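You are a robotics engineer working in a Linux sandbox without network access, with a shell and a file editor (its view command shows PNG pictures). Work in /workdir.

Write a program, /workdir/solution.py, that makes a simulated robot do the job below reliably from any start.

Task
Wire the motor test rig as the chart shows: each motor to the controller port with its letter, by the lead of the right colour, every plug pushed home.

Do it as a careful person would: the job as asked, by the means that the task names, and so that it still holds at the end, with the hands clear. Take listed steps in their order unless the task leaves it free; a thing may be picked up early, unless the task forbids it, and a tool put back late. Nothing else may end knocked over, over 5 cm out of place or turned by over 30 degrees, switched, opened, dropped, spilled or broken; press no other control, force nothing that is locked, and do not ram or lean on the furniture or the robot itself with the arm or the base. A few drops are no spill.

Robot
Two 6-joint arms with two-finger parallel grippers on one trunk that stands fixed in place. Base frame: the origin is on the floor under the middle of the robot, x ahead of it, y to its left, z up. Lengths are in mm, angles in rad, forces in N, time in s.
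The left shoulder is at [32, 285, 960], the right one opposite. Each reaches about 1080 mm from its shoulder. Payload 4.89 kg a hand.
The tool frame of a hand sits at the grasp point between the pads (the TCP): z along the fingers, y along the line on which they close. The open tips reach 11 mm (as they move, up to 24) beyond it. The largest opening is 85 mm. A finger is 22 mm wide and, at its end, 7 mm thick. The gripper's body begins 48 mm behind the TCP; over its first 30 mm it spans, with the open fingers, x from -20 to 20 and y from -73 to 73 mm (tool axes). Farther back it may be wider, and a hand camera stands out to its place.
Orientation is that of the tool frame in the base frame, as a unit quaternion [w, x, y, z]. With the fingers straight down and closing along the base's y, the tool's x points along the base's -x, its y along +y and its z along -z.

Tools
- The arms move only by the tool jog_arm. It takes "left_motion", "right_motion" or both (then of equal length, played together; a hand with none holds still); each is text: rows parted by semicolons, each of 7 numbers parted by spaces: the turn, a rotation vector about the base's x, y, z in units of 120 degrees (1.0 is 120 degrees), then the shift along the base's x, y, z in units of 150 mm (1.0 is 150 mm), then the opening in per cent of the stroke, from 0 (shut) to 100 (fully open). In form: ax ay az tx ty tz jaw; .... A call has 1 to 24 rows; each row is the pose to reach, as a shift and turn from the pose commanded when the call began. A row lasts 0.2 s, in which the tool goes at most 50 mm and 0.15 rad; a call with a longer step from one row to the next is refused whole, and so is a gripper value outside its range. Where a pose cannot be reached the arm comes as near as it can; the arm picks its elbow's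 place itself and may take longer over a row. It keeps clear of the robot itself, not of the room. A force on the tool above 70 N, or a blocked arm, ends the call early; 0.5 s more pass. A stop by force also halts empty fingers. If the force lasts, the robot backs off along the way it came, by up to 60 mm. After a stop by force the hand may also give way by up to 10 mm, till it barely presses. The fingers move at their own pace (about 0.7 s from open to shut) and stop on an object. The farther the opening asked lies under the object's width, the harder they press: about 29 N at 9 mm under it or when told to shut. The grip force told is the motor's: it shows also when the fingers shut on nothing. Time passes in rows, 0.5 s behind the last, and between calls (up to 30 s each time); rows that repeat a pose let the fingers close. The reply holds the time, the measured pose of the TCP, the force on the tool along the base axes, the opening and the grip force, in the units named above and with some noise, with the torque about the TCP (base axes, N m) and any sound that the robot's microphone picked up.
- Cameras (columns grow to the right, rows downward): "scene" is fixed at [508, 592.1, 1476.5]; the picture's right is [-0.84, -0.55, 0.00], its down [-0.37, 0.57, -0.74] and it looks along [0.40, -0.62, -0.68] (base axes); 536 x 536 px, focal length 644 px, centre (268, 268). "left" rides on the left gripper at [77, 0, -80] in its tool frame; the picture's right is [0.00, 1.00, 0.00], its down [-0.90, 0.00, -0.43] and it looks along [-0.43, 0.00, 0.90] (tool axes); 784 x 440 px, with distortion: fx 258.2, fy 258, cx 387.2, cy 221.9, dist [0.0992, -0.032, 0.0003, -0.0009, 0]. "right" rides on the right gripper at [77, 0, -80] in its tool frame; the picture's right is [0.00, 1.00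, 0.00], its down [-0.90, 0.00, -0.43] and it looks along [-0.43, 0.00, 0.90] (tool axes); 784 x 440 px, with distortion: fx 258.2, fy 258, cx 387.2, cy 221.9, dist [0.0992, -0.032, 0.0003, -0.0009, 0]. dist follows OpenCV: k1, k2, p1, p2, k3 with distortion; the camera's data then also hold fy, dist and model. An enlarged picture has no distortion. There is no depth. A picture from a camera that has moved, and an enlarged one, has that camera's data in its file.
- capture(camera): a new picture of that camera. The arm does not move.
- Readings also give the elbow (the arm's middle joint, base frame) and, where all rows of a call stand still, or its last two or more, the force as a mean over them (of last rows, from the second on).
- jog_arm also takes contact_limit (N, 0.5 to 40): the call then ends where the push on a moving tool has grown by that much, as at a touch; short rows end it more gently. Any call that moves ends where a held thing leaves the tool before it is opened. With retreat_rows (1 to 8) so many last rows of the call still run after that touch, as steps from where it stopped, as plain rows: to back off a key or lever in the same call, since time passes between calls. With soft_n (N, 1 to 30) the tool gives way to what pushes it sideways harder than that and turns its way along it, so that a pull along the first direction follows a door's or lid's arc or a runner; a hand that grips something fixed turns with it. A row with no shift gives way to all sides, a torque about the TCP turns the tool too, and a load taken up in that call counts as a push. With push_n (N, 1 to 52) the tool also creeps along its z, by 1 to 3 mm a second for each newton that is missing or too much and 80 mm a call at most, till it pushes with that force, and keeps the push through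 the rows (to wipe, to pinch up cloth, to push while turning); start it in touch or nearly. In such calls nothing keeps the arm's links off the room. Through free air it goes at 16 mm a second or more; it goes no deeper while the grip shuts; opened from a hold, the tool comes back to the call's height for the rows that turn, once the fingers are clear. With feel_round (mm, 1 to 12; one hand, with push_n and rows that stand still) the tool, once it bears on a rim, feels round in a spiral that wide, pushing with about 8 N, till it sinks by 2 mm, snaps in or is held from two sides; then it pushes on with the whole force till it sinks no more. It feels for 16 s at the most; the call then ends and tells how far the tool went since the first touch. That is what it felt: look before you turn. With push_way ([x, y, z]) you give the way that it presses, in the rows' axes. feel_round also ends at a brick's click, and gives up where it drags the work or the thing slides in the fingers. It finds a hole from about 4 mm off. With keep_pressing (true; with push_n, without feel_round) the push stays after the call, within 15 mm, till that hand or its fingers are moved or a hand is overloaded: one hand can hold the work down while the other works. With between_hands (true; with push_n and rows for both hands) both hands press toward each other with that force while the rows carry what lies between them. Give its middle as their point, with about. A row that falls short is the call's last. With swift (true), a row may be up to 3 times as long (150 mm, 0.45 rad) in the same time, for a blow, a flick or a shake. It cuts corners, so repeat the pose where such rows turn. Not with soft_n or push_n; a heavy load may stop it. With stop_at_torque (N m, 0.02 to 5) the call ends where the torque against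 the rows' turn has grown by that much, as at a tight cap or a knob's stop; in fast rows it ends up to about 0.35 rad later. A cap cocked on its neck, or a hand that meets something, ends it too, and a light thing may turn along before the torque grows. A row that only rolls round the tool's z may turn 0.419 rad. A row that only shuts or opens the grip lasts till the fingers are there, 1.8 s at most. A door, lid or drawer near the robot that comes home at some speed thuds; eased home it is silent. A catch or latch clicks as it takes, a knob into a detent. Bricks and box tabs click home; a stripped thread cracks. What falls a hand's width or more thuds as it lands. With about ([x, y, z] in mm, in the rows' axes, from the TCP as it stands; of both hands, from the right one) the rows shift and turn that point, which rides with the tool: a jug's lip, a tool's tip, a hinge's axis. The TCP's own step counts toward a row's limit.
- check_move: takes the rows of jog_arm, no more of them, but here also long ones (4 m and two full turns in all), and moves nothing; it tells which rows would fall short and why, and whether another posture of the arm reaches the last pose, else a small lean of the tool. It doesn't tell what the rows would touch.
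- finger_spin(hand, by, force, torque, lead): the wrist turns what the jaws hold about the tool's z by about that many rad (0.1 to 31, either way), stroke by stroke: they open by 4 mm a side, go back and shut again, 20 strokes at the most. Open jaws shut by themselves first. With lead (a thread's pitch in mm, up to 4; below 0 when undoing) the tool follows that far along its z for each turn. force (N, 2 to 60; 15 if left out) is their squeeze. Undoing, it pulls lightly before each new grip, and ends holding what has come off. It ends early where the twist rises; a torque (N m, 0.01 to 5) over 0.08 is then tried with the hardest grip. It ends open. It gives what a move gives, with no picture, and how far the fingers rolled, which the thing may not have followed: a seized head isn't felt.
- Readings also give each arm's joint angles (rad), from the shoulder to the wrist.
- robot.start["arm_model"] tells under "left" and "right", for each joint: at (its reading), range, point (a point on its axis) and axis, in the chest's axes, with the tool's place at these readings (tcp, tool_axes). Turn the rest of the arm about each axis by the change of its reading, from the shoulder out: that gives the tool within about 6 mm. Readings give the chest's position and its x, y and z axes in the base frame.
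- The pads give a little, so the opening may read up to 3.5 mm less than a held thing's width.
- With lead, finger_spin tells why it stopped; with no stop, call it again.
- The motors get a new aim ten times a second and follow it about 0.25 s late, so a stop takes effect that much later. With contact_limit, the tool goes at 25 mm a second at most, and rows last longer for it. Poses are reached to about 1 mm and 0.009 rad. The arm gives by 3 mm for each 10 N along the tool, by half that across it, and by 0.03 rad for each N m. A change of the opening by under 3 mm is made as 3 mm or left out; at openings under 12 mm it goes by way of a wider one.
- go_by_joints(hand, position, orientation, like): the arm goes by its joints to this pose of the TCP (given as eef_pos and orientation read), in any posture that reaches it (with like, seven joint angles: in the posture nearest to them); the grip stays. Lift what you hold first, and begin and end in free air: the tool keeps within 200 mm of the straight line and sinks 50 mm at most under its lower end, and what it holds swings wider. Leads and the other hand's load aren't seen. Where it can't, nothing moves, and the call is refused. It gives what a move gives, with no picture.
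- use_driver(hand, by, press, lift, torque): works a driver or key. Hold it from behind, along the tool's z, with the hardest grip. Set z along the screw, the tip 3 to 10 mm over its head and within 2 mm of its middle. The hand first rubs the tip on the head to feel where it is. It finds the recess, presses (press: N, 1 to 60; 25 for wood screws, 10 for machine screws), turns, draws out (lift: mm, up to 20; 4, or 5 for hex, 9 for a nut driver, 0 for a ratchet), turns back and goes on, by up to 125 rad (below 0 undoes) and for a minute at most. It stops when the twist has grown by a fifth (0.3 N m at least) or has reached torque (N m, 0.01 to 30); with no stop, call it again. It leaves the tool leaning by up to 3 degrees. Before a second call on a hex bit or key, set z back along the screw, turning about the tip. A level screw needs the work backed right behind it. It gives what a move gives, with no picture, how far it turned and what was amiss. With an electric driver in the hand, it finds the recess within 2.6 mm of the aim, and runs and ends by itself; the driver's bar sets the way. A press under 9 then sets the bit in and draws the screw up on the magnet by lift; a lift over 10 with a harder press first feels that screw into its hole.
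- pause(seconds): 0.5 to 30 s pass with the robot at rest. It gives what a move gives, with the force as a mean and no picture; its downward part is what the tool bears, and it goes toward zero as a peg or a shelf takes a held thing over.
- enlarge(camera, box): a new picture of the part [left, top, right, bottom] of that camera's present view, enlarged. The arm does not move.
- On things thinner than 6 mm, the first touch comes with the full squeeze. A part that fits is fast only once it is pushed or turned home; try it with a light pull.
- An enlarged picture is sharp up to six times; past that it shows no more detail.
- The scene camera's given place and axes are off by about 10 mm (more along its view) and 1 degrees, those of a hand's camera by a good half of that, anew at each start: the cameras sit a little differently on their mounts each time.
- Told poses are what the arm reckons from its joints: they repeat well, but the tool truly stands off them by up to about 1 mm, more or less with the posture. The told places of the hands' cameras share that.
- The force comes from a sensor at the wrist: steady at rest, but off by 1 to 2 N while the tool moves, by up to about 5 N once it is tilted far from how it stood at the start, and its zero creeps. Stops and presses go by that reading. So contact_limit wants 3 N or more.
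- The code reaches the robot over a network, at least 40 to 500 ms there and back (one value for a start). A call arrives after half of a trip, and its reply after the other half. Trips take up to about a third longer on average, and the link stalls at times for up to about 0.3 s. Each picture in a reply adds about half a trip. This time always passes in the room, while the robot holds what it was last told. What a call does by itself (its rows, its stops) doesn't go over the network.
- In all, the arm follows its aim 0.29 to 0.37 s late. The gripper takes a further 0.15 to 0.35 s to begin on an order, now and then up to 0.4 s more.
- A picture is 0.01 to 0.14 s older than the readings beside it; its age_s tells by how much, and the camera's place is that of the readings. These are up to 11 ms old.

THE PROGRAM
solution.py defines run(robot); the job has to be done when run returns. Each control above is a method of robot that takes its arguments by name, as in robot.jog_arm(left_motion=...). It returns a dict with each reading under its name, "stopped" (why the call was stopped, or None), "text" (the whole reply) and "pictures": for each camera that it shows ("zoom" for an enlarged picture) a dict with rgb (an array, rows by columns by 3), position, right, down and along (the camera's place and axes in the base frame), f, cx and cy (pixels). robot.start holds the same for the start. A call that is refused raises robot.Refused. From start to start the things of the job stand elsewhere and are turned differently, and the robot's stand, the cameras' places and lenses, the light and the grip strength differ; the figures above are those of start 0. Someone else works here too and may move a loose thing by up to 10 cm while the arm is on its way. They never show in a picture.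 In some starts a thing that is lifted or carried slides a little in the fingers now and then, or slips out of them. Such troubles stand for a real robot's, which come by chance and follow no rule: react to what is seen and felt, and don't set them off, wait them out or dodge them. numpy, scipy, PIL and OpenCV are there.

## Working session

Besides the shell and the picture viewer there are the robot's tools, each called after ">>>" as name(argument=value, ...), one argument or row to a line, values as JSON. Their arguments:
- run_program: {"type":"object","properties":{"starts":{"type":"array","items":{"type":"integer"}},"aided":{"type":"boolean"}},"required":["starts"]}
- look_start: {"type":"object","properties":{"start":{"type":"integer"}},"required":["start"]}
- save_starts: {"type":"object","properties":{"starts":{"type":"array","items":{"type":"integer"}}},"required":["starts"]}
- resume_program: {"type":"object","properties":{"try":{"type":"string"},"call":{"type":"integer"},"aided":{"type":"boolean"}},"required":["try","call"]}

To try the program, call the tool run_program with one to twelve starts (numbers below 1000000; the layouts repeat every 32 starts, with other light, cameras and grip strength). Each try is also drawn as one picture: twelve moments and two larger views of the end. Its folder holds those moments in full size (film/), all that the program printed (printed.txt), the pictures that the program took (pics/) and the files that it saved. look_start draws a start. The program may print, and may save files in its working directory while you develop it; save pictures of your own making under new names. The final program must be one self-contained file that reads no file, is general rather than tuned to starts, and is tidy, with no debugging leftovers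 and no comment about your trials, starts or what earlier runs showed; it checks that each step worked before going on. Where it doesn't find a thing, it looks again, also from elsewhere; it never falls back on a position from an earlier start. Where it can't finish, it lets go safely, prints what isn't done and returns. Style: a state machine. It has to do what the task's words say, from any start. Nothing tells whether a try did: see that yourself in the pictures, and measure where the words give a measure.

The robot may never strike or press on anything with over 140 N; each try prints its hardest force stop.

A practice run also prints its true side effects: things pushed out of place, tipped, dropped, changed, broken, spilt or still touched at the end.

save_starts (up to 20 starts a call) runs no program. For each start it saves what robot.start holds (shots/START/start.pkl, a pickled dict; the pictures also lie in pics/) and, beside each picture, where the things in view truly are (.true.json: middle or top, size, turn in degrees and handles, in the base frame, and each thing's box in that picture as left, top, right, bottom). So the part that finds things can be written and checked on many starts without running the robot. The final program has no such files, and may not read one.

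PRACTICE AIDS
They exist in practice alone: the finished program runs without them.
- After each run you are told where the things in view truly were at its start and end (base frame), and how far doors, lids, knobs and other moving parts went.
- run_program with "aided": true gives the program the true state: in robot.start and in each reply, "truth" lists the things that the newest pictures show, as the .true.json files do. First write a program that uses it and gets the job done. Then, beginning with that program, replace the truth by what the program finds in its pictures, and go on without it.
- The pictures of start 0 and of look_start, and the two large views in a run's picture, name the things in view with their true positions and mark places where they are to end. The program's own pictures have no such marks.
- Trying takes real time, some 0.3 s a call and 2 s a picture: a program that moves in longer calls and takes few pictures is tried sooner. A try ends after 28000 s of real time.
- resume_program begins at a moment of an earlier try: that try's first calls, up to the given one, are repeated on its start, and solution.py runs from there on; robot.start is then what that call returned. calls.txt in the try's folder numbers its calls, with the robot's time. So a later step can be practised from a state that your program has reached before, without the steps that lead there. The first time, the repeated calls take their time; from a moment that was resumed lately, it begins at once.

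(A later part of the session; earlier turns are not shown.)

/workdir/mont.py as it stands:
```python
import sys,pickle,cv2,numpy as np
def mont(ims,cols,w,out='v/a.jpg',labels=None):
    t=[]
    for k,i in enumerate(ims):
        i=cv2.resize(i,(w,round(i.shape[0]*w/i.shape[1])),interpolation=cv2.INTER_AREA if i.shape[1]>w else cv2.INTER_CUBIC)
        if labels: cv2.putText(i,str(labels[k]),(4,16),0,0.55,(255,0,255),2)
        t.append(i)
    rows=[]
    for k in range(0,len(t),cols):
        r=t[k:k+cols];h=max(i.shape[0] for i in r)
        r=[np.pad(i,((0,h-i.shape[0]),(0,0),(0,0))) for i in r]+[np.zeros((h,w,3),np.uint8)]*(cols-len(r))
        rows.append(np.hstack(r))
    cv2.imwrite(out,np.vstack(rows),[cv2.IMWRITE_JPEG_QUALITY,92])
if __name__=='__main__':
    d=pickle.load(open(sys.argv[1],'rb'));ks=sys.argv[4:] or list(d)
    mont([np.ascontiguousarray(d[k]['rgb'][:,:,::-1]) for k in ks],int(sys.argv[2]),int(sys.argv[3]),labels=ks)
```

>>> run_program(
  starts=[3,9,10,20,0,5,8,28,4,19,27,18],
)

```text
start 3: the program ran to its end; ended at 685 s after 250 calls; force stops 0; side effects: mr rig is still touched; mr green lead out is still touched; picture: runs/028_start3/film.png
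truly, at the start (base frame, mm): red lead middle [835.0, 6.0, 754.0]; red plug middle [927.0, 7.0, 755.0], turned -42.0 degrees; red plug middle [924.0, -10.0, 755.0], turned -179.0 degrees; green lead middle [861.0, -41.0, 753.0]; green plug middle [949.0, -69.0, 755.0], turned -113.0 degrees; green plug middle [934.0, -100.0, 755.0], turned -57.0 degrees; blue lead middle [743.0, -135.0, 752.0]; blue plug middle [836.0, -129.0, 755.0], turned -7.0 degrees; blue plug middle [832.0, -163.0, 755.0], turned -4.0 degrees; yellow lead middle [904.0, -261.0, 752.0]; yellow plug middle [985.0, -216.0, 755.0], turned 23.0 degrees; yellow plug middle [996.0, -248.0, 755.0], turned 17.0 degrees; white lead middle [727.0, -273.0, 752.0]; white plug middle [820.0, -261.0, 755.0], turned 1.0 degrees; white plug middle [818.0, -295.0, 755.0], turned -5.0 degrees; motor test rig middle [810.0, 187.0, 783.0], turned -85.0 degrees
truly, at the end (base frame, mm): red lead middle [842.0, -40.0, 752.0]; red plug middle [926.0, 3.0, 755.0], turned 24.0 degrees; red plug middle [932.0, -24.0, 755.0], turned 163.0 degrees; green lead middle [724.0, 162.0, 884.0]; green plug middle [716.0, 247.0, 802.0], turned -90.0 degrees; green plug middle [772.0, 96.0, 822.0], turned -93.0 degrees; blue lead middle [743.0, -135.0, 752.0]; blue plug middle [836.0, -129.0, 755.0], turned -11.0 degrees; blue plug middle [832.0, -163.0, 755.0], turned -4.0 degrees; yellow lead middle [904.0, -261.0, 752.0]; yellow plug middle [985.0, -216.0, 755.0], turned 23.0 degrees; yellow plug middle [996.0, -248.0, 755.0], turned 17.0 degrees; white lead middle [727.0, -273.0, 752.0]; white plug middle [820.0, -261.0, 755.0], turned 1.0 degrees; white plug middle [818.0, -295.0, 755.0], turned -5.0 degrees; motor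 test rig middle [749.0, 211.0, 783.0], turned -91.0 degrees
SETBACK 61 green unhook another lead hangs on the green one
SETBACK 89 green unhook another lead hangs on the green one
SETBACK 154 green unhook another lead hangs on the green one
SETBACK 217 green plug_port>push_home the green plug did not snap home
SETBACK 234 green plug_port>push_home the green plug did not snap home
SETBACK 249 green plug_port>push_home the green plug did not snap home
filled 1 todo ['green', 'yellow', 'red', 'white', 'blue'] real 1938

start 9: the program ran to its end; ended at 719 s after 330 calls; force stops 0; side effects: mr green lead out on the floor; mr green lead in on the floor; picture: runs/028_start9/film.png
truly, at the start (base frame, mm): red lead middle [835.0, 22.0, 754.0]; red plug middle [924.0, 52.0, 755.0], turned -55.0 degrees; red plug middle [926.0, 23.0, 755.0], turned -167.0 degrees; green lead middle [784.0, -17.0, 754.0]; green plug middle [873.0, -33.0, 755.0], turned -14.0 degrees; green plug middle [871.0, -50.0, 755.0], turned 60.0 degrees; blue lead middle [729.0, -151.0, 752.0]; blue plug middle [802.0, -94.0, 755.0], turned 23.0 degrees; blue plug middle [818.0, -124.0, 755.0], turned 3.0 degrees; yellow lead middle [861.0, -128.0, 752.0]; yellow plug middle [941.0, -74.0, 755.0], turned 15.0 degrees; yellow plug middle [947.0, -108.0, 755.0], turned 7.0 degrees; white lead middle [866.0, -228.0, 752.0]; white plug middle [959.0, -218.0, 755.0], turned -11.0 degrees; white plug middle [956.0, -252.0, 755.0], turned 2.0 degrees; motor test rig middle [844.0, 262.0, 783.0], turned -90.0 degrees
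truly, at the end (base frame, mm): red lead middle [849.0, -25.0, 752.0]; red plug middle [915.0, 43.0, 755.0], turned 22.0 degrees; red plug middle [930.0, 17.0, 755.0], turned 107.0 degrees; green lead middle [603.0, -336.0, 3.0]; blue lead middle [729.0, -150.0, 752.0]; blue plug middle [801.0, -91.0, 755.0], turned 38.0 degrees; blue plug middle [817.0, -122.0, 755.0], turned 80.0 degrees; yellow lead middle [861.0, -127.0, 752.0]; yellow plug middle [941.0, -74.0, 755.0], turned 14.0 degrees; yellow plug middle [947.0, -108.0, 755.0], turned 1.0 degrees; white lead middle [866.0, -233.0, 752.0]; white plug middle [959.0, -222.0, 755.0], turned -9.0 degrees; white plug middle [956.0, -252.0, 755.0], turned 19.0 degrees; wiring chart middle [1080.0, 170.0, 919.0], turned -90.0 degrees; motor test rig middle [844.0, 262.0, 783.0], turned -90.0 degrees; usb stick middle [1050.0, 30.0, 803.0], turned -90.0 degrees
truly, parts that move: laptop lid turns from 0 (shut) to 115 (open) degrees: -0 at the start, -0 to -0 on the way, -0 at the end
SETBACK 109 green take_first>take_hanging>first_of the arms have no pose for this step
SETBACK 134 green take_first>take_hanging>first_of the arms have no pose for this step
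SETBACK 208 green take_first>take_hanging>sight_plug could not find the green plug
SETBACK 244 green take_first>take_hanging>sight_plug could not find the green plug
SETBACK 287 green choose_lead>find_lead could not find the green lead
SETBACK 329 green choose_lead>find_lead could not find the green lead
filled 0 todo ['green', 'yellow', 'red', 'white', 'blue'] real 1860

start 10: the program ran to its end; ended at 560 s after 290 calls; force stops 0; side effects: mr yellow lead out on the floor; mr yellow lead in on the floor; picture: runs/028_start10/film.png
truly, at the start (base frame, mm): red lead middle [679.0, -13.0, 752.0]; red plug middle [762.0, 30.0, 755.0], turned 14.0 degrees; red plug middle [772.0, -2.0, 755.0], turned 28.0 degrees; green lead middle [731.0, -73.0, 753.0]; green plug middle [831.0, -60.0, 755.0], turned 71.0 degrees; green plug middle [805.0, -137.0, 763.0], turned -80.0 degrees; blue lead middle [814.0, -113.0, 754.0]; blue plug middle [875.0, -42.0, 755.0], turned -52.0 degrees; blue plug middle [895.0, -69.0, 755.0], turned -9.0 degrees; yellow lead middle [882.0, -161.0, 754.0]; yellow plug middle [971.0, -184.0, 755.0], turned 67.0 degrees; yellow plug middle [960.0, -214.0, 755.0], turned 53.0 degrees; white lead middle [881.0, -237.0, 752.0]; white plug middle [967.0, -273.0, 755.0], turned -39.0 degrees; white plug middle [949.0, -301.0, 755.0], turned -26.0 degrees; motor test rig middle [786.0, 212.0, 783.0], turned -93.0 degrees
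truly, at the end (base frame, mm): red lead middle [679.0, -11.0, 752.0]; red plug middle [762.0, 30.0, 755.0], turned 102.0 degrees; red plug middle [770.0, 3.0, 755.0], turned 19.0 degrees; green lead middle [749.0, 169.0, 881.0]; green plug middle [803.0, 97.0, 822.0], turned 86.0 degrees; green plug middle [752.0, 250.0, 798.0], turned 87.0 degrees; blue lead middle [751.0, 6.0, 759.0]; blue plug middle [837.0, -36.0, 755.0], turned 143.0 degrees; blue plug middle [807.0, -66.0, 755.0], turned 143.0 degrees; yellow lead middle [606.0, -178.0, 2.0]; yellow plug middle [509.0, -159.0, 5.0], turned 141.0 degrees; yellow plug middle [545.0, -107.0, 5.0], turned 158.0 degrees; white lead middle [881.0, -237.0, 752.0]; white plug middle [967.0, -273.0, 755.0], turned -39.0 degrees; white plug middle [949.0, -301.0, 755.0], turned -23.0 degrees; wiring chart middle [1030.0, 120.0, 919.0], turned -90.0 degrees
truly, parts that move: laptop lid turns from 0 (shut) to 115 (open) degrees: -0 at the start, -0 to -0 on the way, -0 at the end
SETBACK 59 green unhook another lead hangs on the green one
SETBACK 87 green unhook another lead hangs on the green one
SETBACK 240 yellow unhook another lead hangs on the yellow one
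SETBACK 267 yellow unhook another lead hangs on the yellow one
SETBACK 270 yellow recover>withdraw>travel a move ended early: stopped in row 12 (right hand): the held thing left the tool; the commanded pose is now the measured one
SETBACK 289 yellow choose_lead>find_lead could not find the yellow lead
filled 2 todo ['yellow', 'red', 'white', 'blue'] real 1455

start 20: the program ran to its end; ended at 886 s after 430 calls; force stops 0; side effects: mr yellow lead is still touched; picture: runs/028_start20/film.png
truly, at the start (base frame, mm): red lead middle [784.0, 70.0, 752.0]; red plug middle [872.0, 39.0, 755.0], turned -32.0 degrees; red plug middle [855.0, 10.0, 755.0], turned -15.0 degrees; green lead middle [888.0, -19.0, 754.0]; green plug middle [941.0, 60.0, 755.0], turned 116.0 degrees; green plug middle [977.0, 19.0, 755.0], turned 128.0 degrees; blue lead middle [889.0, -60.0, 754.0]; blue plug middle [981.0, -59.0, 755.0], turned 172.0 degrees; blue plug middle [979.0, -76.0, 755.0], turned 25.0 degrees; yellow lead middle [987.0, -132.0, 752.0]; yellow plug middle [1073.0, -168.0, 755.0], turned -41.0 degrees; yellow plug middle [1055.0, -196.0, 755.0], turned -14.0 degrees; white lead middle [913.0, -238.0, 752.0]; white plug middle [1003.0, -210.0, 755.0], turned 0.0 degrees; white plug middle [1006.0, -244.0, 755.0], turned 13.0 degrees; motor test rig middle [870.0, 262.0, 783.0], turned -80.0 degrees
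truly, at the end (base frame, mm): red lead middle [784.0, 70.0, 752.0]; red plug middle [872.0, 39.0, 755.0], turned -32.0 degrees; red plug middle [855.0, 10.0, 755.0], turned -27.0 degrees; green lead middle [859.0, 198.0, 837.0]; green plug middle [828.0, 291.0, 798.0], turned 100.0 degrees; green plug middle [913.0, 153.0, 822.0], turned -82.0 degrees; blue lead middle [771.0, -200.0, 753.0]; blue plug middle [839.0, -92.0, 755.0], turned -133.0 degrees; yellow lead middle [1058.0, -95.0, 889.0]; yellow plug middle [1046.0, -88.0, 763.0], turned -14.0 degrees; white lead middle [913.0, -238.0, 752.0]; white plug middle [1003.0, -212.0, 755.0], turned -18.0 degrees; white plug middle [1006.0, -244.0, 755.0], turned 15.0 degrees; usb hub middle [1100.0, 30.0, 765.0], turned -90.0 degrees; wiring chart middle [1130.0, 170.0, 919.0], turned -90.0 degrees; motor test rig middle [870.0, 262.0, 783.0], turned -80.0 degrees
truly, parts that move: laptop lid turns from 0 (shut) to 115 (open) degrees: -0 at the start, -0 to -0 on the way, -0 at the end
SETBACK 59 green unhook another lead hangs on the green one
SETBACK 104 green lift_lead>travel the right arm has no free way
SETBACK 326 yellow lift_lead>travel the right arm has no free way
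SETBACK 360 yellow take_first>take_hanging>first_of the arms have no pose for this step
SETBACK 403 yellow take_first>take_hanging>first_of the arms have no pose for this step
SETBACK 429 yellow take_first>take_hanging>first_of the arms have no pose for this step
filled 2 todo ['yellow', 'red', 'white', 'blue'] real 2160

start 0: the program ran to its end; ended at 774 s after 376 calls; force stops 0; side effects: mr yellow lead is still touched; picture: runs/028_start0/film.png
truly, at the start (base frame, mm): red lead middle [849.0, 46.0, 752.0]; red plug middle [941.0, 54.0, 755.0], turned -6.0 degrees; red plug middle [938.0, 20.0, 755.0], turned -6.0 degrees; green lead middle [857.0, -32.0, 752.0]; green plug middle [943.0, -70.0, 755.0], turned -43.0 degrees; green plug middle [924.0, -98.0, 755.0], turned -25.0 degrees; blue lead middle [720.0, -131.0, 752.0]; blue plug middle [813.0, -136.0, 755.0], turned -3.0 degrees; blue plug middle [805.0, -169.0, 755.0], turned -13.0 degrees; yellow lead middle [786.0, -221.0, 752.0]; yellow plug middle [879.0, -209.0, 755.0], turned 1.0 degrees; yellow plug middle [877.0, -243.0, 755.0], turned -5.0 degrees; white lead middle [732.0, -297.0, 752.0]; white plug middle [822.0, -273.0, 755.0], turned 4.0 degrees; white plug middle [824.0, -307.0, 755.0], turned 2.0 degrees; motor test rig middle [799.0, 178.0, 784.0], turned -82.0 degrees
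truly, at the end (base frame, mm): red lead middle [742.0, -82.0, 767.0]; red plug middle [806.0, -32.0, 762.0], turned 98.0 degrees; red plug middle [799.0, -209.0, 757.0], turned 107.0 degrees; green lead middle [726.0, 101.0, 888.0]; green plug middle [754.0, 17.0, 822.0], turned 74.0 degrees; green plug middle [731.0, 176.0, 798.0], turned 75.0 degrees; blue lead middle [719.0, -133.0, 752.0]; blue plug middle [811.0, -135.0, 755.0], turned 0.0 degrees; blue plug middle [805.0, -167.0, 755.0], turned -10.0 degrees; yellow lead middle [836.0, -121.0, 806.0]; yellow plug middle [826.0, -214.0, 797.0], turned -23.0 degrees; yellow plug middle [739.0, -113.0, 758.0], turned -69.0 degrees; white lead middle [732.0, -293.0, 752.0]; white plug middle [821.0, -269.0, 755.0], turned 7.0 degrees; white plug middle [824.0, -284.0, 755.0], turned 8.0 degrees; usb stick middle [1050.0, -20.0, 803.0], turned -90.0 degrees
truly, parts that move: laptop lid turns from 0 (shut) to 115 (open) degrees: -0 at the start, -0 to -0 on the way, -0 at the end
SETBACK 207 yellow unhook another lead hangs on the yellow one
SETBACK 234 yellow unhook another lead hangs on the yellow one
SETBACK 278 yellow unhook another lead hangs on the yellow one
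SETBACK 305 yellow unhook another lead hangs on the yellow one
SETBACK 348 yellow unhook another lead hangs on the yellow one
SETBACK 375 yellow unhook another lead hangs on the yellow one
filled 2 todo ['yellow', 'red', 'white', 'blue'] real 2153

start 5: the program ran to its end; ended at 808 s after 398 calls; force stops 0; side effects: mr yellow lead is still touched; picture: runs/028_start5/film.png
truly, at the start (base frame, mm): red lead middle [909.0, 151.0, 752.0]; red plug middle [1001.0, 140.0, 755.0], turned 120.0 degrees; red plug middle [991.0, 108.0, 755.0], turned -16.0 degrees; green lead middle [937.0, 18.0, 752.0]; green plug middle [1030.0, 27.0, 755.0], turned -11.0 degrees; green plug middle [1027.0, -7.0, 755.0], turned 2.0 degrees; blue lead middle [944.0, -100.0, 752.0]; blue plug middle [1035.0, -82.0, 755.0], turned 0.0 degrees; blue plug middle [1035.0, -116.0, 755.0], turned 4.0 degrees; yellow lead middle [820.0, -209.0, 752.0]; yellow plug middle [899.0, -159.0, 755.0], turned 21.0 degrees; yellow plug middle [911.0, -191.0, 755.0], turned 24.0 degrees; white lead middle [905.0, -249.0, 752.0]; white plug middle [992.0, -217.0, 755.0], turned -5.0 degrees; white plug middle [998.0, -250.0, 755.0], turned 15.0 degrees; motor test rig middle [854.0, 232.0, 784.0], turned -98.0 degrees
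truly, at the end (base frame, mm): red lead middle [773.0, -121.0, 757.0]; red plug middle [848.0, -25.0, 759.0], turned 101.0 degrees; red plug middle [851.0, -228.0, 759.0], turned -124.0 degrees; green lead middle [802.0, 188.0, 883.0]; green plug middle [845.0, 104.0, 822.0], turned 75.0 degrees; green plug middle [820.0, 264.0, 798.0], turned 77.0 degrees; blue lead middle [946.0, -108.0, 752.0]; blue plug middle [1035.0, -82.0, 755.0], turned 9.0 degrees; blue plug middle [1038.0, -116.0, 755.0], turned 46.0 degrees; yellow lead middle [979.0, -63.0, 807.0]; yellow plug middle [979.0, -177.0, 835.0], turned 6.0 degrees; yellow plug middle [870.0, -52.0, 759.0], turned -77.0 degrees; white lead middle [905.0, -249.0, 752.0]; white plug middle [993.0, -217.0, 755.0], turned 5.0 degrees; white plug middle [998.0, -250.0, 755.0], turned 13.0 degrees; usb stick middle [1100.0, 30.0, 803.0], turned -90.0 degrees
truly, parts that move: laptop lid turns from 0 (shut) to 115 (open) degrees: -0 at the start, -0 to -0 on the way, -0 at the end
SETBACK 232 yellow unhook another lead hangs on the yellow one
SETBACK 259 yellow unhook another lead hangs on the yellow one
SETBACK 301 yellow unhook another lead hangs on the yellow one
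SETBACK 328 yellow unhook another lead hangs on the yellow one
SETBACK 370 yellow unhook another lead hangs on the yellow one
SETBACK 397 yellow unhook another lead hangs on the yellow one
filled 2 todo ['yellow', 'red', 'white', 'blue'] real 2164

start 8: the program ran to its end; ended at 949 s after 461 calls; force stops 0; side effects: mr yellow lead in is still touched; picture: runs/028_start8/film.png
truly, at the start (base frame, mm): red lead middle [787.0, 115.0, 752.0]; red plug middle [875.0, 143.0, 755.0], turned 39.0 degrees; red plug middle [879.0, 110.0, 755.0], turned 11.0 degrees; green lead middle [752.0, -4.0, 752.0]; green plug middle [838.0, 32.0, 755.0], turned 5.0 degrees; green plug middle [845.0, -2.0, 755.0], turned 18.0 degrees; blue lead middle [850.0, -64.0, 752.0]; blue plug middle [942.0, -77.0, 755.0], turned -18.0 degrees; blue plug middle [931.0, -109.0, 755.0], turned -15.0 degrees; yellow lead middle [787.0, -125.0, 752.0]; yellow plug middle [876.0, -154.0, 755.0], turned -25.0 degrees; yellow plug middle [860.0, -184.0, 755.0], turned -30.0 degrees; white lead middle [820.0, -222.0, 752.0]; white plug middle [913.0, -219.0, 755.0], turned -15.0 degrees; white plug middle [908.0, -252.0, 755.0], turned -2.0 degrees; motor test rig middle [715.0, 235.0, 784.0], turned -80.0 degrees
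truly, at the end (base frame, mm): red lead middle [656.0, -92.0, 760.0]; red plug middle [738.0, -73.0, 757.0], turned 19.0 degrees; red plug middle [668.0, -223.0, 758.0], turned 116.0 degrees; green lead middle [687.0, 174.0, 882.0]; green plug middle [674.0, 256.0, 798.0], turned -81.0 degrees; green plug middle [756.0, 117.0, 822.0], turned -82.0 degrees; blue lead middle [849.0, -68.0, 752.0]; blue plug middle [942.0, -77.0, 755.0], turned -15.0 degrees; blue plug middle [931.0, -110.0, 755.0], turned 24.0 degrees; yellow lead middle [651.0, -68.0, 1106.0]; yellow plug middle [664.0, -49.0, 955.0], turned -30.0 degrees; yellow plug middle [713.0, -89.0, 1181.0], turned -151.0 degrees; white lead middle [820.0, -224.0, 752.0]; white plug middle [914.0, -221.0, 755.0], turned -46.0 degrees; white plug middle [908.0, -252.0, 755.0], turned 133.0 degrees
SETBACK 131 green lift_lead>travel the right arm has no free way
SETBACK 264 yellow lift_lead>travel the right arm has no free way
SETBACK 292 yellow lift_lead>travel the right arm has no free way
SETBACK 349 yellow take_first>take_hanging>sight_plug could not find the yellow plug
SETBACK 388 yellow take_first>take_hanging>sight_plug could not find the yellow plug
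SETBACK 460 yellow pinch_second>take_hanging the yellow plug does not hang so that it can be taken
filled 2 todo ['yellow', 'red', 'white', 'blue'] real 2517

start 28: the program ran to its end; ended at 636 s after 307 calls; force stops 0; side effects: mr green lead is still touched; picture: runs/028_start28/film.png
truly, at the start (base frame, mm): red lead middle [806.0, 43.0, 752.0]; red plug middle [891.0, 6.0, 755.0], turned -43.0 degrees; red plug middle [872.0, -22.0, 755.0], turned 149.0 degrees; green lead middle [722.0, -80.0, 752.0]; green plug middle [813.0, -57.0, 755.0], turned -3.0 degrees; green plug middle [815.0, -91.0, 755.0], turned 10.0 degrees; blue lead middle [844.0, -177.0, 753.0]; blue plug middle [929.0, -139.0, 755.0], turned -5.0 degrees; blue plug middle [932.0, -155.0, 755.0], turned -154.0 degrees; yellow lead middle [865.0, -206.0, 754.0]; yellow plug middle [962.0, -215.0, 755.0], turned -89.0 degrees; yellow plug middle [934.0, -272.0, 755.0], turned -148.0 degrees; white lead middle [727.0, -291.0, 752.0]; white plug middle [816.0, -261.0, 755.0], turned 2.0 degrees; white plug middle [821.0, -295.0, 755.0], turned 15.0 degrees; motor test rig middle [768.0, 200.0, 784.0], turned -93.0 degrees
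truly, at the end (base frame, mm): red lead middle [799.0, -56.0, 761.0]; red plug middle [765.0, -43.0, 759.0], turned 89.0 degrees; red plug middle [731.0, -156.0, 756.0], turned 72.0 degrees; green lead middle [774.0, 71.0, 815.0]; green plug middle [734.0, 15.0, 797.0], turned 128.0 degrees; blue lead middle [844.0, -177.0, 753.0]; blue plug middle [929.0, -139.0, 755.0], turned -6.0 degrees; blue plug middle [932.0, -156.0, 755.0], turned -154.0 degrees; yellow lead middle [865.0, -206.0, 754.0]; yellow plug middle [962.0, -215.0, 755.0], turned -89.0 degrees; yellow plug middle [934.0, -272.0, 755.0], turned -148.0 degrees; white lead middle [727.0, -271.0, 752.0]; white plug middle [817.0, -260.0, 755.0], turned -150.0 degrees; white plug middle [819.0, -291.0, 755.0], turned -3.0 degrees; motor test rig middle [768.0, 200.0, 783.0], turned -93.0 degrees; wiring chart middle [1030.0, 120.0, 919.0], turned -90.0 degrees
SETBACK 97 green unhook another lead hangs on the green one
SETBACK 124 green unhook another lead hangs on the green one
SETBACK 188 green unhook another lead hangs on the green one
SETBACK 215 green unhook another lead hangs on the green one
SETBACK 279 green unhook another lead hangs on the green one
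SETBACK 306 green unhook another lead hangs on the green one
filled 0 todo ['green', 'yellow', 'red', 'white', 'blue'] real 1680

start 4: the program ran to its end; ended at 657 s after 266 calls; force stops 0; side effects: mr green lead is still touched; picture: runs/028_start4/film.png
truly, at the start (base frame, mm): red lead middle [830.0, 54.0, 752.0]; red plug middle [918.0, 74.0, 755.0], turned 11.0 degrees; red plug middle [923.0, 41.0, 755.0], turned 12.0 degrees; green lead middle [747.0, 23.0, 752.0]; green plug middle [840.0, 20.0, 755.0], turned -17.0 degrees; green plug middle [833.0, -13.0, 755.0], turned -4.0 degrees; blue lead middle [697.0, -82.0, 752.0]; blue plug middle [782.0, -43.0, 755.0], turned 15.0 degrees; blue plug middle [790.0, -76.0, 755.0], turned 18.0 degrees; yellow lead middle [829.0, -109.0, 752.0]; yellow plug middle [917.0, -78.0, 755.0], turned 13.0 degrees; yellow plug middle [922.0, -112.0, 755.0], turned 7.0 degrees; white lead middle [826.0, -190.0, 752.0]; white plug middle [917.0, -170.0, 755.0], turned -5.0 degrees; white plug middle [918.0, -204.0, 755.0], turned 8.0 degrees; motor test rig middle [791.0, 292.0, 783.0], turned -86.0 degrees
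truly, at the end (base frame, mm): red lead middle [831.0, 54.0, 752.0]; red plug middle [920.0, 74.0, 755.0], turned 3.0 degrees; red plug middle [925.0, 41.0, 755.0], turned 12.0 degrees; green lead middle [969.0, -37.0, 830.0]; green plug middle [966.0, -101.0, 800.0], turned -28.0 degrees; green plug middle [893.0, -69.0, 758.0], turned 35.0 degrees; blue lead middle [698.0, -84.0, 752.0]; blue plug middle [786.0, -61.0, 755.0], turned -28.0 degrees; blue plug middle [790.0, -76.0, 755.0], turned 43.0 degrees; yellow lead middle [829.0, -108.0, 752.0]; yellow plug middle [917.0, -78.0, 755.0], turned 31.0 degrees; yellow plug middle [922.0, -112.0, 755.0], turned 12.0 degrees; white lead middle [826.0, -190.0, 752.0]; white plug middle [917.0, -170.0, 755.0], turned -6.0 degrees; white plug middle [918.0, -204.0, 755.0], turned 8.0 degrees; usb stick middle [1000.0, 80.0, 803.0], turned -90.0 degrees
SETBACK 72 green plug_motor>push_home the green plug did not snap home
SETBACK 76 green recover>move>go the left arm did not get where it should
SETBACK 103 green plug_motor>push_home the green plug did not snap home
SETBACK 173 green unhook another lead hangs on the green one
SETBACK 200 green unhook another lead hangs on the green one
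SETBACK 265 green unhook another lead hangs on the green one
filled 0 todo ['green', 'yellow', 'red', 'white', 'blue'] real 1618

start 19: the program ran to its end; ended at 640 s after 291 calls; force stops 0; side effects: mr green lead is still touched; picture: runs/028_start19/film.png
truly, at the start (base frame, mm): red lead middle [839.0, -3.0, 752.0]; red plug middle [920.0, 43.0, 755.0], turned 21.0 degrees; red plug middle [931.0, 11.0, 755.0], turned 34.0 degrees; green lead middle [769.0, -96.0, 752.0]; green plug middle [857.0, -66.0, 755.0], turned 6.0 degrees; green plug middle [862.0, -100.0, 755.0], turned -8.0 degrees; blue lead middle [971.0, -134.0, 752.0]; blue plug middle [1053.0, -90.0, 755.0], turned 14.0 degrees; blue plug middle [1063.0, -122.0, 755.0], turned 28.0 degrees; yellow lead middle [963.0, -198.0, 752.0]; yellow plug middle [1039.0, -173.0, 755.0], turned -123.0 degrees; yellow plug middle [1058.0, -202.0, 755.0], turned 4.0 degrees; white lead middle [826.0, -220.0, 752.0]; white plug middle [919.0, -218.0, 755.0], turned 51.0 degrees; white plug middle [914.0, -251.0, 755.0], turned 0.0 degrees; motor test rig middle [865.0, 257.0, 783.0], turned -97.0 degrees
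truly, at the end (base frame, mm): red lead middle [839.0, -3.0, 752.0]; red plug middle [920.0, 43.0, 755.0], turned 20.0 degrees; red plug middle [931.0, 11.0, 755.0], turned 24.0 degrees; green lead middle [1058.0, -169.0, 824.0]; green plug middle [1021.0, -285.0, 822.0], turned -15.0 degrees; green plug middle [1012.0, -68.0, 758.0], turned -109.0 degrees; blue lead middle [971.0, -135.0, 752.0]; blue plug middle [1052.0, -90.0, 755.0], turned -7.0 degrees; blue plug middle [1063.0, -123.0, 755.0], turned 41.0 degrees; yellow lead middle [963.0, -198.0, 752.0]; yellow plug middle [1039.0, -173.0, 755.0], turned -95.0 degrees; yellow plug middle [1058.0, -202.0, 755.0], turned -4.0 degrees; white lead middle [826.0, -216.0, 752.0]; white plug middle [919.0, -218.0, 755.0], turned -139.0 degrees; white plug middle [911.0, -255.0, 755.0], turned -14.0 degrees; usb stick middle [1100.0, 30.0, 803.0], turned -90.0 degrees
truly, parts that move: laptop lid turns from 0 (shut) to 115 (open) degrees: -0 at the start, -0 to -0 on the way, -0 at the end
SETBACK 59 green lift_lead>travel the right arm has no free way
SETBACK 86 green lift_lead>travel the right arm has no free way
SETBACK 153 green unhook another lead hangs on the green one
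SETBACK 178 green lift_lead>travel the right arm has no free way
SETBACK 254 green take_first>take_hanging>sight_plug could not find the green plug
SETBACK 290 green take_first>take_hanging>sight_plug could not find the green plug
filled 0 todo ['green', 'yellow', 'red', 'white', 'blue'] real 1732

start 27: the program ran to its end; ended at 829 s after 366 calls; force stops 0; side effects: mr yellow lead out on the floor; mr yellow lead in on the floor; picture: runs/028_start27/film.png
truly, at the start (base frame, mm): red lead middle [707.0, 151.0, 752.0]; red plug middle [799.0, 159.0, 755.0], turned 14.0 degrees; red plug middle [796.0, 126.0, 755.0], turned -36.0 degrees; green lead middle [858.0, 108.0, 753.0]; green plug middle [953.0, 121.0, 755.0], turned -14.0 degrees; green plug middle [940.0, 89.0, 755.0], turned -30.0 degrees; blue lead middle [871.0, 48.0, 752.0]; blue plug middle [962.0, 33.0, 755.0], turned -24.0 degrees; blue plug middle [951.0, 1.0, 755.0], turned -14.0 degrees; yellow lead middle [801.0, -22.0, 752.0]; yellow plug middle [889.0, -55.0, 755.0], turned -27.0 degrees; yellow plug middle [871.0, -84.0, 755.0], turned -33.0 degrees; white lead middle [809.0, -142.0, 752.0]; white plug middle [900.0, -122.0, 755.0], turned -5.0 degrees; white plug middle [901.0, -156.0, 755.0], turned 8.0 degrees; motor test rig middle [817.0, 346.0, 783.0], turned -74.0 degrees
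truly, at the end (base frame, mm): red lead middle [707.0, 152.0, 752.0]; red plug middle [799.0, 159.0, 755.0], turned 6.0 degrees; red plug middle [797.0, 132.0, 755.0], turned -3.0 degrees; green lead middle [789.0, 290.0, 875.0]; green plug middle [872.0, 243.0, 822.0], turned 105.0 degrees; green plug middle [772.0, 370.0, 798.0], turned 106.0 degrees; blue lead middle [870.0, 47.0, 752.0]; blue plug middle [962.0, 33.0, 755.0], turned -12.0 degrees; blue plug middle [951.0, 1.0, 755.0], turned -18.0 degrees; yellow lead middle [585.0, -328.0, 2.0]; yellow plug middle [654.0, -395.0, 5.0], turned -132.0 degrees; yellow plug middle [596.0, -424.0, 5.0], turned 170.0 degrees; white lead middle [809.0, -143.0, 752.0]; white plug middle [900.0, -122.0, 755.0], turned -4.0 degrees; white plug middle [901.0, -156.0, 755.0], turned 32.0 degrees; motor test rig middle [817.0, 346.0, 783.0], turned -74.0 degrees
truly, parts that move: laptop lid turns from 0 (shut) to 115 (open) degrees: -0 at the start, -0 to -0 on the way, -0 at the end
SETBACK 59 green unhook another lead hangs on the green one
SETBACK 149 green unhook another lead hangs on the green one
SETBACK 307 yellow lift_lead the yellow cord slipped from the fingers
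SETBACK 327 yellow choose_lead>find_lead could not find the yellow lead
SETBACK 346 yellow choose_lead>find_lead could not find the yellow lead
SETBACK 365 yellow choose_lead>find_lead could not find the yellow lead
filled 2 todo ['yellow', 'red', 'white', 'blue'] real 2001

start 18: the program ran to its end; ended at 742 s after 234 calls; force stops 0; side effects: mr rig is still touched; mr green lead in is still touched; picture: runs/028_start18/film.png
truly, at the start (base frame, mm): red lead middle [712.0, 39.0, 752.0]; red plug middle [794.0, 82.0, 755.0], turned 16.0 degrees; red plug middle [804.0, 50.0, 755.0], turned 0.0 degrees; green lead middle [877.0, -35.0, 752.0]; green plug middle [966.0, -7.0, 755.0], turned 0.0 degrees; green plug middle [970.0, -40.0, 755.0], turned 13.0 degrees; blue lead middle [920.0, -142.0, 752.0]; blue plug middle [995.0, -112.0, 755.0], turned 65.0 degrees; blue plug middle [1015.0, -140.0, 755.0], turned 29.0 degrees; yellow lead middle [771.0, -168.0, 752.0]; yellow plug middle [864.0, -165.0, 755.0], turned 13.0 degrees; yellow plug middle [859.0, -198.0, 755.0], turned -9.0 degrees; white lead middle [840.0, -223.0, 752.0]; white plug middle [934.0, -220.0, 755.0], turned -11.0 degrees; white plug middle [928.0, -253.0, 755.0], turned -9.0 degrees; motor test rig middle [826.0, 279.0, 783.0], turned -100.0 degrees
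truly, at the end (base frame, mm): red lead middle [712.0, 39.0, 752.0]; red plug middle [794.0, 82.0, 755.0], turned 16.0 degrees; red plug middle [804.0, 50.0, 755.0], turned 0.0 degrees; green lead middle [784.0, 234.0, 878.0]; green plug middle [831.0, 163.0, 822.0], turned 79.0 degrees; green plug middle [796.0, 320.0, 801.0], turned 81.0 degrees; blue lead middle [920.0, -142.0, 752.0]; blue plug middle [995.0, -112.0, 755.0], turned -28.0 degrees; blue plug middle [1015.0, -140.0, 755.0], turned 29.0 degrees; yellow lead middle [771.0, -168.0, 752.0]; yellow plug middle [864.0, -165.0, 755.0], turned 13.0 degrees; yellow plug middle [859.0, -198.0, 755.0], turned -9.0 degrees; white lead middle [840.0, -223.0, 752.0]; white plug middle [934.0, -220.0, 755.0], turned -11.0 degrees; white plug middle [928.0, -253.0, 755.0], turned -9.0 degrees; motor test rig middle [826.0, 279.0, 783.0], turned -99.0 degrees
SETBACK 167 green plug_port>push_home the green plug did not snap home
SETBACK 181 green plug_port>push_home the green plug did not snap home
SETBACK 194 green plug_port>push_home the green plug did not snap home
SETBACK 207 green plug_port>push_home the green plug did not snap home
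SETBACK 220 green plug_port>push_home the green plug did not snap home
SETBACK 233 green plug_port>push_home the green plug did not snap home
filled 1 todo ['green', 'yellow', 'red', 'white', 'blue'] real 2014
```

```bash
cd /workdir && cat lg.py pv.py pk.py; for s in 0 28 4 19; do echo "== $s"; grep -E "aloft|hooked|SETBACK|^-- (lift|take_first|unhook)" runs/028_start$s/log.txt | head -24; done
```

```text
import sys,re,glob
for run in sys.argv[2:]:
  for d in sorted(glob.glob(f'/workdir/runs/{run}')):
    print('==',d.split('/')[-1])
    for l in open(d+'/log.txt'):
        if re.match(sys.argv[1],l):
            l=re.sub(r'(\d\.\d\d)\d+',r'\1',l.rstrip());l=re.sub(r' +',' ',l).replace("the left tool went since the first touch: ","").replace("'stopped in row 3 (left hand): it sank and bears again, or is held from two sides; the comm'","sank")
            print(l[:170])
import sys
exec(open('lib.py').read())
run=sys.argv[1];ns=[int(x) for x in sys.argv[4:]]
A=[load(run,n) for n in ns]
mont([bgr(v) for v in A],int(sys.argv[2]),int(sys.argv[3]),labels=[f'{v.n} {v.tag}' for v in A])
import sys,glob,cv2,os
from mont import mont
fs=sorted(glob.glob(f'/workdir/runs/{sys.argv[1]}/peek_*.jpg'))
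if len(sys.argv)>4: fs=fs[int(sys.argv[4]):int(sys.argv[5])]
mont([cv2.imread(f) for f in fs],int(sys.argv[2]),int(sys.argv[3]),labels=[os.path.basename(f)[5:-4] for f in fs])
== 0
-- lift_lead green call 109 pic 38 t 217.3
-- unhook green call 110 pic 38 t 221.7
  aloft yellow 217 43 0 0
  aloft red 217 92 0 0
  aloft white 217 2317 8 477
  aloft blue 217 13 0 0
-- take_first green call 114 pic 40 t 228.5
-- lift_lead yellow call 182 pic 54 t 360.3
-- unhook yellow call 183 pic 54 t 364.5
  aloft red 399 79 0 1
  aloft white 399 1939 489 1661
  aloft blue 399 1 0 0
hooked 1939 [-0.15 -0.29] 288.0 75.0
  aloft red 524 8 4 7
  aloft white 524 2777 930 2518
hooked 2777 [0.36 0.11] 212.0 75.0
  aloft red 288 47 0 1
  aloft white 288 2207 875 2206
hooked 2207 [-0.73  0.39] 136.0 75.0
  aloft red 60 66 1 50
  aloft white 60 815 210 815
  aloft blue 60 2 1 2
hooked 815 [0.25 0.04] 64.0 9.0
SETBACK yellow ['unhook'] another lead hangs on the yellow one
== 28
-- lift_lead green call 72 pic 26 t 140.6
-- unhook green call 73 pic 26 t 144.9
  aloft yellow 337 8 0 0
  aloft red 337 8 0 0
  aloft white 337 1209 17 66
hooked 1209 [-0.29 -0.5 ] 288.0 75.0
  aloft yellow 332 95 2 3
  aloft red 332 17 0 6
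  aloft white 332 3046 241 826
hooked 3046 [ 0.77 -0.45] 212.0 75.0
  aloft yellow 317 75 1 21
  aloft red 317 53 8 15
  aloft white 317 2656 426 1092
hooked 2656 [-0.5   0.32] 136.0 75.0
  aloft yellow 40 11 1 5
  aloft red 40 2 2 2
  aloft white 40 824 227 617
hooked 824 [ 0.66 -0.32] 64.0 9.0
SETBACK green ['unhook'] another lead hangs on the green one
-- lift_lead green call 99 pic 34 t 198.9
-- unhook green call 100 pic 34 t 202.3
  aloft yellow 339 8 0 0
  aloft red 339 7 0 0
  aloft white 339 1142 26 84
== 4
-- lift_lead green call 34 pic 14 t 66.3
-- unhook green call 35 pic 14 t 70.1
  aloft yellow 354 7 0 0
  aloft red 354 1 0 0
  aloft white 354 1398 6 436
  aloft blue 354 2 0 0
-- take_first green call 39 pic 16 t 77.6
SETBACK green ['plug_motor', 'push_home'] the green plug did not snap home
SETBACK green ['recover', 'move', 'go', 'check_arrival'] the left arm did not get where it should
SETBACK green ['plug_motor', 'push_home'] the green plug did not snap home
-- lift_lead green call 147 pic 40 t 377.2
-- unhook green call 149 pic 40 t 384.6
  aloft yellow 301 3 0 0
  aloft white 301 1238 213 565
  aloft blue 301 4 0 0
hooked 1238 [-0.94 -0.51] 288.0000000000001 75.0
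  aloft yellow 453 496 0 0
  aloft red 453 2 0 1
  aloft white 453 2902 70 176
  aloft blue 453 160 0 0
hooked 2902 [-0.22  0.04] 212.0 75.0
  aloft yellow 473 134 0 0
  aloft red 473 2 0 0
  aloft white 473 2731 445 2151
== 19
-- lift_lead green call 36 pic 15 t 67.5
-- unhook green call 37 pic 15 t 71.9
  aloft yellow 340 2 0 0
  aloft red 340 6 0 0
  aloft white 340 1900 92 703
hooked 1900 [-0.81 -0.2 ] 288.0 75.0
  aloft yellow 376 553 0 1
  aloft red 376 34 0 3
  aloft white 376 3102 112 718
  aloft blue 376 62 0 0
hooked 3102 [-0.49  0.43] 212.0 75.0
  aloft yellow 234 1 0 0
  aloft white 234 2519 92 1185
  aloft blue 234 5 4 5
hooked 2519 [-0.1   0.35] 136.0 75.0
  aloft yellow 180 4 0 0
  aloft white 180 224 12 23
  aloft blue 180 3 3 3
-- lift_lead green call 59 pic 23 t 123.4
SETBACK green ['lift_lead', 'travel'] the right arm has no free way
-- lift_lead green call 63 pic 23 t 130.2
-- unhook green call 64 pic 23 t 134.3
  aloft yellow 342 3 0 0
  aloft red 342 7 0 0
```

```bash
cd /workdir && for s in 3 9 10 20 0 5 8 28 4 19 27 18; do echo "== $s"; grep -E "pushed" runs/028_start$s/log.txt | head -16 | cut -c1-200; done
```

```text
== 3
pushed 18 [0.27 0.25 0.67] ['the left tool went since the first touch: [1.3, 1.0, -5.2]', 'heard: snap']
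pushed 18 [-0.92  0.34  4.38] ['the left tool went since the first touch: [-3.1, 1.4, -2.5]']
pushed 30 [-0.78  0.07  3.8 ] []
pushed 42 [ 1.56 -0.24 -4.83] ['the left tool went since the first touch: [-2.4, -0.3, -11.2]']
pushed 52 [ 2.51 -0.04 -5.13] ['the left tool went since the first touch: [-0.6, -0.5, -1.1]']
pushed 18 [-6.87  0.94 -3.49] ['the left tool went since the first touch: [-8.7, 1.4, -14.6]']
pushed 30 [-7.23 -0.02 -2.58] []
pushed 42 [-6.93 -1.87 10.61] []
pushed 52 [-6.09  0.68 -5.51] ['the left tool went since the first touch: [-4.1, 1.0, -9.7]']
pushed 18 [ 1.42 -0.34 -5.32] ['the left tool went since the first touch: [1.2, -0.4, -0.7]']
pushed 30 [ 1.34 -0.41 -5.35] []
pushed 42 [ 1.41 -0.43 -5.33] []
pushed 52 [ 1.39  0.14 -4.9 ] []
== 9
== 10
pushed 18 [0.37 0.52 0.38] ['the left tool went since the first touch: [1.0, -0.5, -5.5]', 'heard: snap']
pushed 18 [-0.52 -0.48  0.38] ['the left tool went since the first touch: [-1.9, -0.2, -6.4]', 'heard: snap']
== 20
pushed 18 [0.49 0.4  0.34] ['the left tool went since the first touch: [-0.1, 0.2, -5.3]', 'heard: snap']
pushed 18 [-0.71 -0.69 -0.21] ['the left tool went since the first touch: [-1.7, -0.5, -6.3]', 'heard: snap']
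== 0
pushed 18 [ 0.74 -0.58  0.16] ['the left tool went since the first touch: [0.5, 0.1, -5.5]', 'heard: snap']
pushed 18 [-0.55 -0.14  0.12] ['the left tool went since the first touch: [-1.7, 0.3, -6.0]', 'heard: snap']
== 5
pushed 18 [ 1.03 -1.7   1.44] ['the left tool went since the first touch: [0.9, -2.2, -6.6]', 'heard: snap']
pushed 18 [-0.78 -0.17  0.72] ['the left tool went since the first touch: [-1.5, 1.2, -5.0]', 'heard: snap']
== 8
pushed 18 [-0.78  2.02  3.81] ['the left tool went since the first touch: [-2.3, 1.2, -2.8]']
pushed 30 [-2.74  2.34  1.88] ['the left tool went since the first touch: [-2.4, 1.4, -2.3]']
pushed 42 [-2.57  2.08  0.59] ['the left tool went since the first touch: [0.6, 0.1, -1.4]', 'heard: snap']
pushed 18 [ 0.48 -0.13  0.41] ['the left tool went since the first touch: [-0.4, -0.6, -5.0]', 'heard: snap']
== 28
== 4
pushed 18 [-0.34  3.62  4.09] ['the left tool went since the first touch: [-1.3, 4.1, -3.6]']
pushed 30 [-0.45  3.8   3.01] ['the left tool went since the first touch: [-1.3, 0.7, -1.2]']
pushed 42 [-0.3   3.7   2.66] ['the left tool went since the first touch: [-0.9, 1.4, -1.0]']
pushed 52 [-0.37  3.29  1.9 ] ['the left tool went since the first touch: [-0.6, 0.3, -1.1]']
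pushed 18 [ 2.6   1.03 -5.15] ['the left tool went since the first touch: [2.0, 1.8, -5.0]']
pushed 30 [ 1.91  0.72 -5.21] []
pushed 42 [ 1.27  1.97 -5.3 ] []
pushed 52 [ 1.6   3.21 -5.41] []
== 19
== 27
pushed 18 [ 0.3  -0.41  4.17] ['the left tool went since the first touch: [-1.1, 0.4, -1.4]']
pushed 30 [ 0.21 -0.14  3.67] []
pushed 42 [-0.07 -0.3  -0.03] ['the left tool went since the first touch: [-1.6, -0.4, -3.7]', 'heard: snap']
pushed 18 [-0.66 -0.53  3.81] []
pushed 30 [-0.56 -0.41  0.27] ['the left tool went since the first touch: [0.6, 0.2, -3.2]', 'heard: snap']
== 18
pushed 18 [-0.26 -0.16  0.86] ['the left tool went since the first touch: [-0.6, -1.3, -5.1]', 'heard: snap']
pushed 18 [-0.84  0.2   3.16] ['the left tool went since the first touch: [-4.1, 1.4, -4.0]']
pushed 30 [-0.8   0.05  2.92] []
pushed 42 [0.18 0.02 0.87] []
pushed 52 [ 2.41  0.19 -4.29] ['the left tool went since the first touch: [-1.5, -0.3, -8.2]']
pushed 18 [ 0.49  0.34 -2.7 ] ['the left tool went since the first touch: [0.3, 0.9, -0.7]']
pushed 30 [ 1.09 -0.01 -3.94] ['the left tool went since the first touch: [0.8, 0.3, -1.3]']
pushed 42 [ 1.21  0.12 -4.03] ['the left tool went since the first touch: [-1.7, 0.4, -0.8]']
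pushed 52 [ 1.83  0.01 -4.07] []
pushed 18 [ 0.53 -0.25 -2.77] ['the left tool went since the first touch: [0.4, 0.7, -0.9]']
pushed 30 [ 1.37 -0.43 -4.03] ['the left tool went since the first touch: [0.7, -0.4, -1.3]']
pushed 42 [ 1.27 -0.33 -3.96] ['the left tool went since the first touch: [-2.1, 0.5, -1.0]']
pushed 52 [ 1.58 -0.34 -4.27] ['the left tool went since the first touch: [-3.3, 0.4, -2.1]']
pushed 18 [ 1.42 -0.18 -3.73] ['the left tool went since the first touch: [0.8, -1.2, -1.7]']
pushed 30 [ 1.66 -0.22 -4.06] ['the left tool went since the first touch: [0.0, -0.1, -0.4]']
pushed 42 [ 1.69 -0.2  -3.99] []
```

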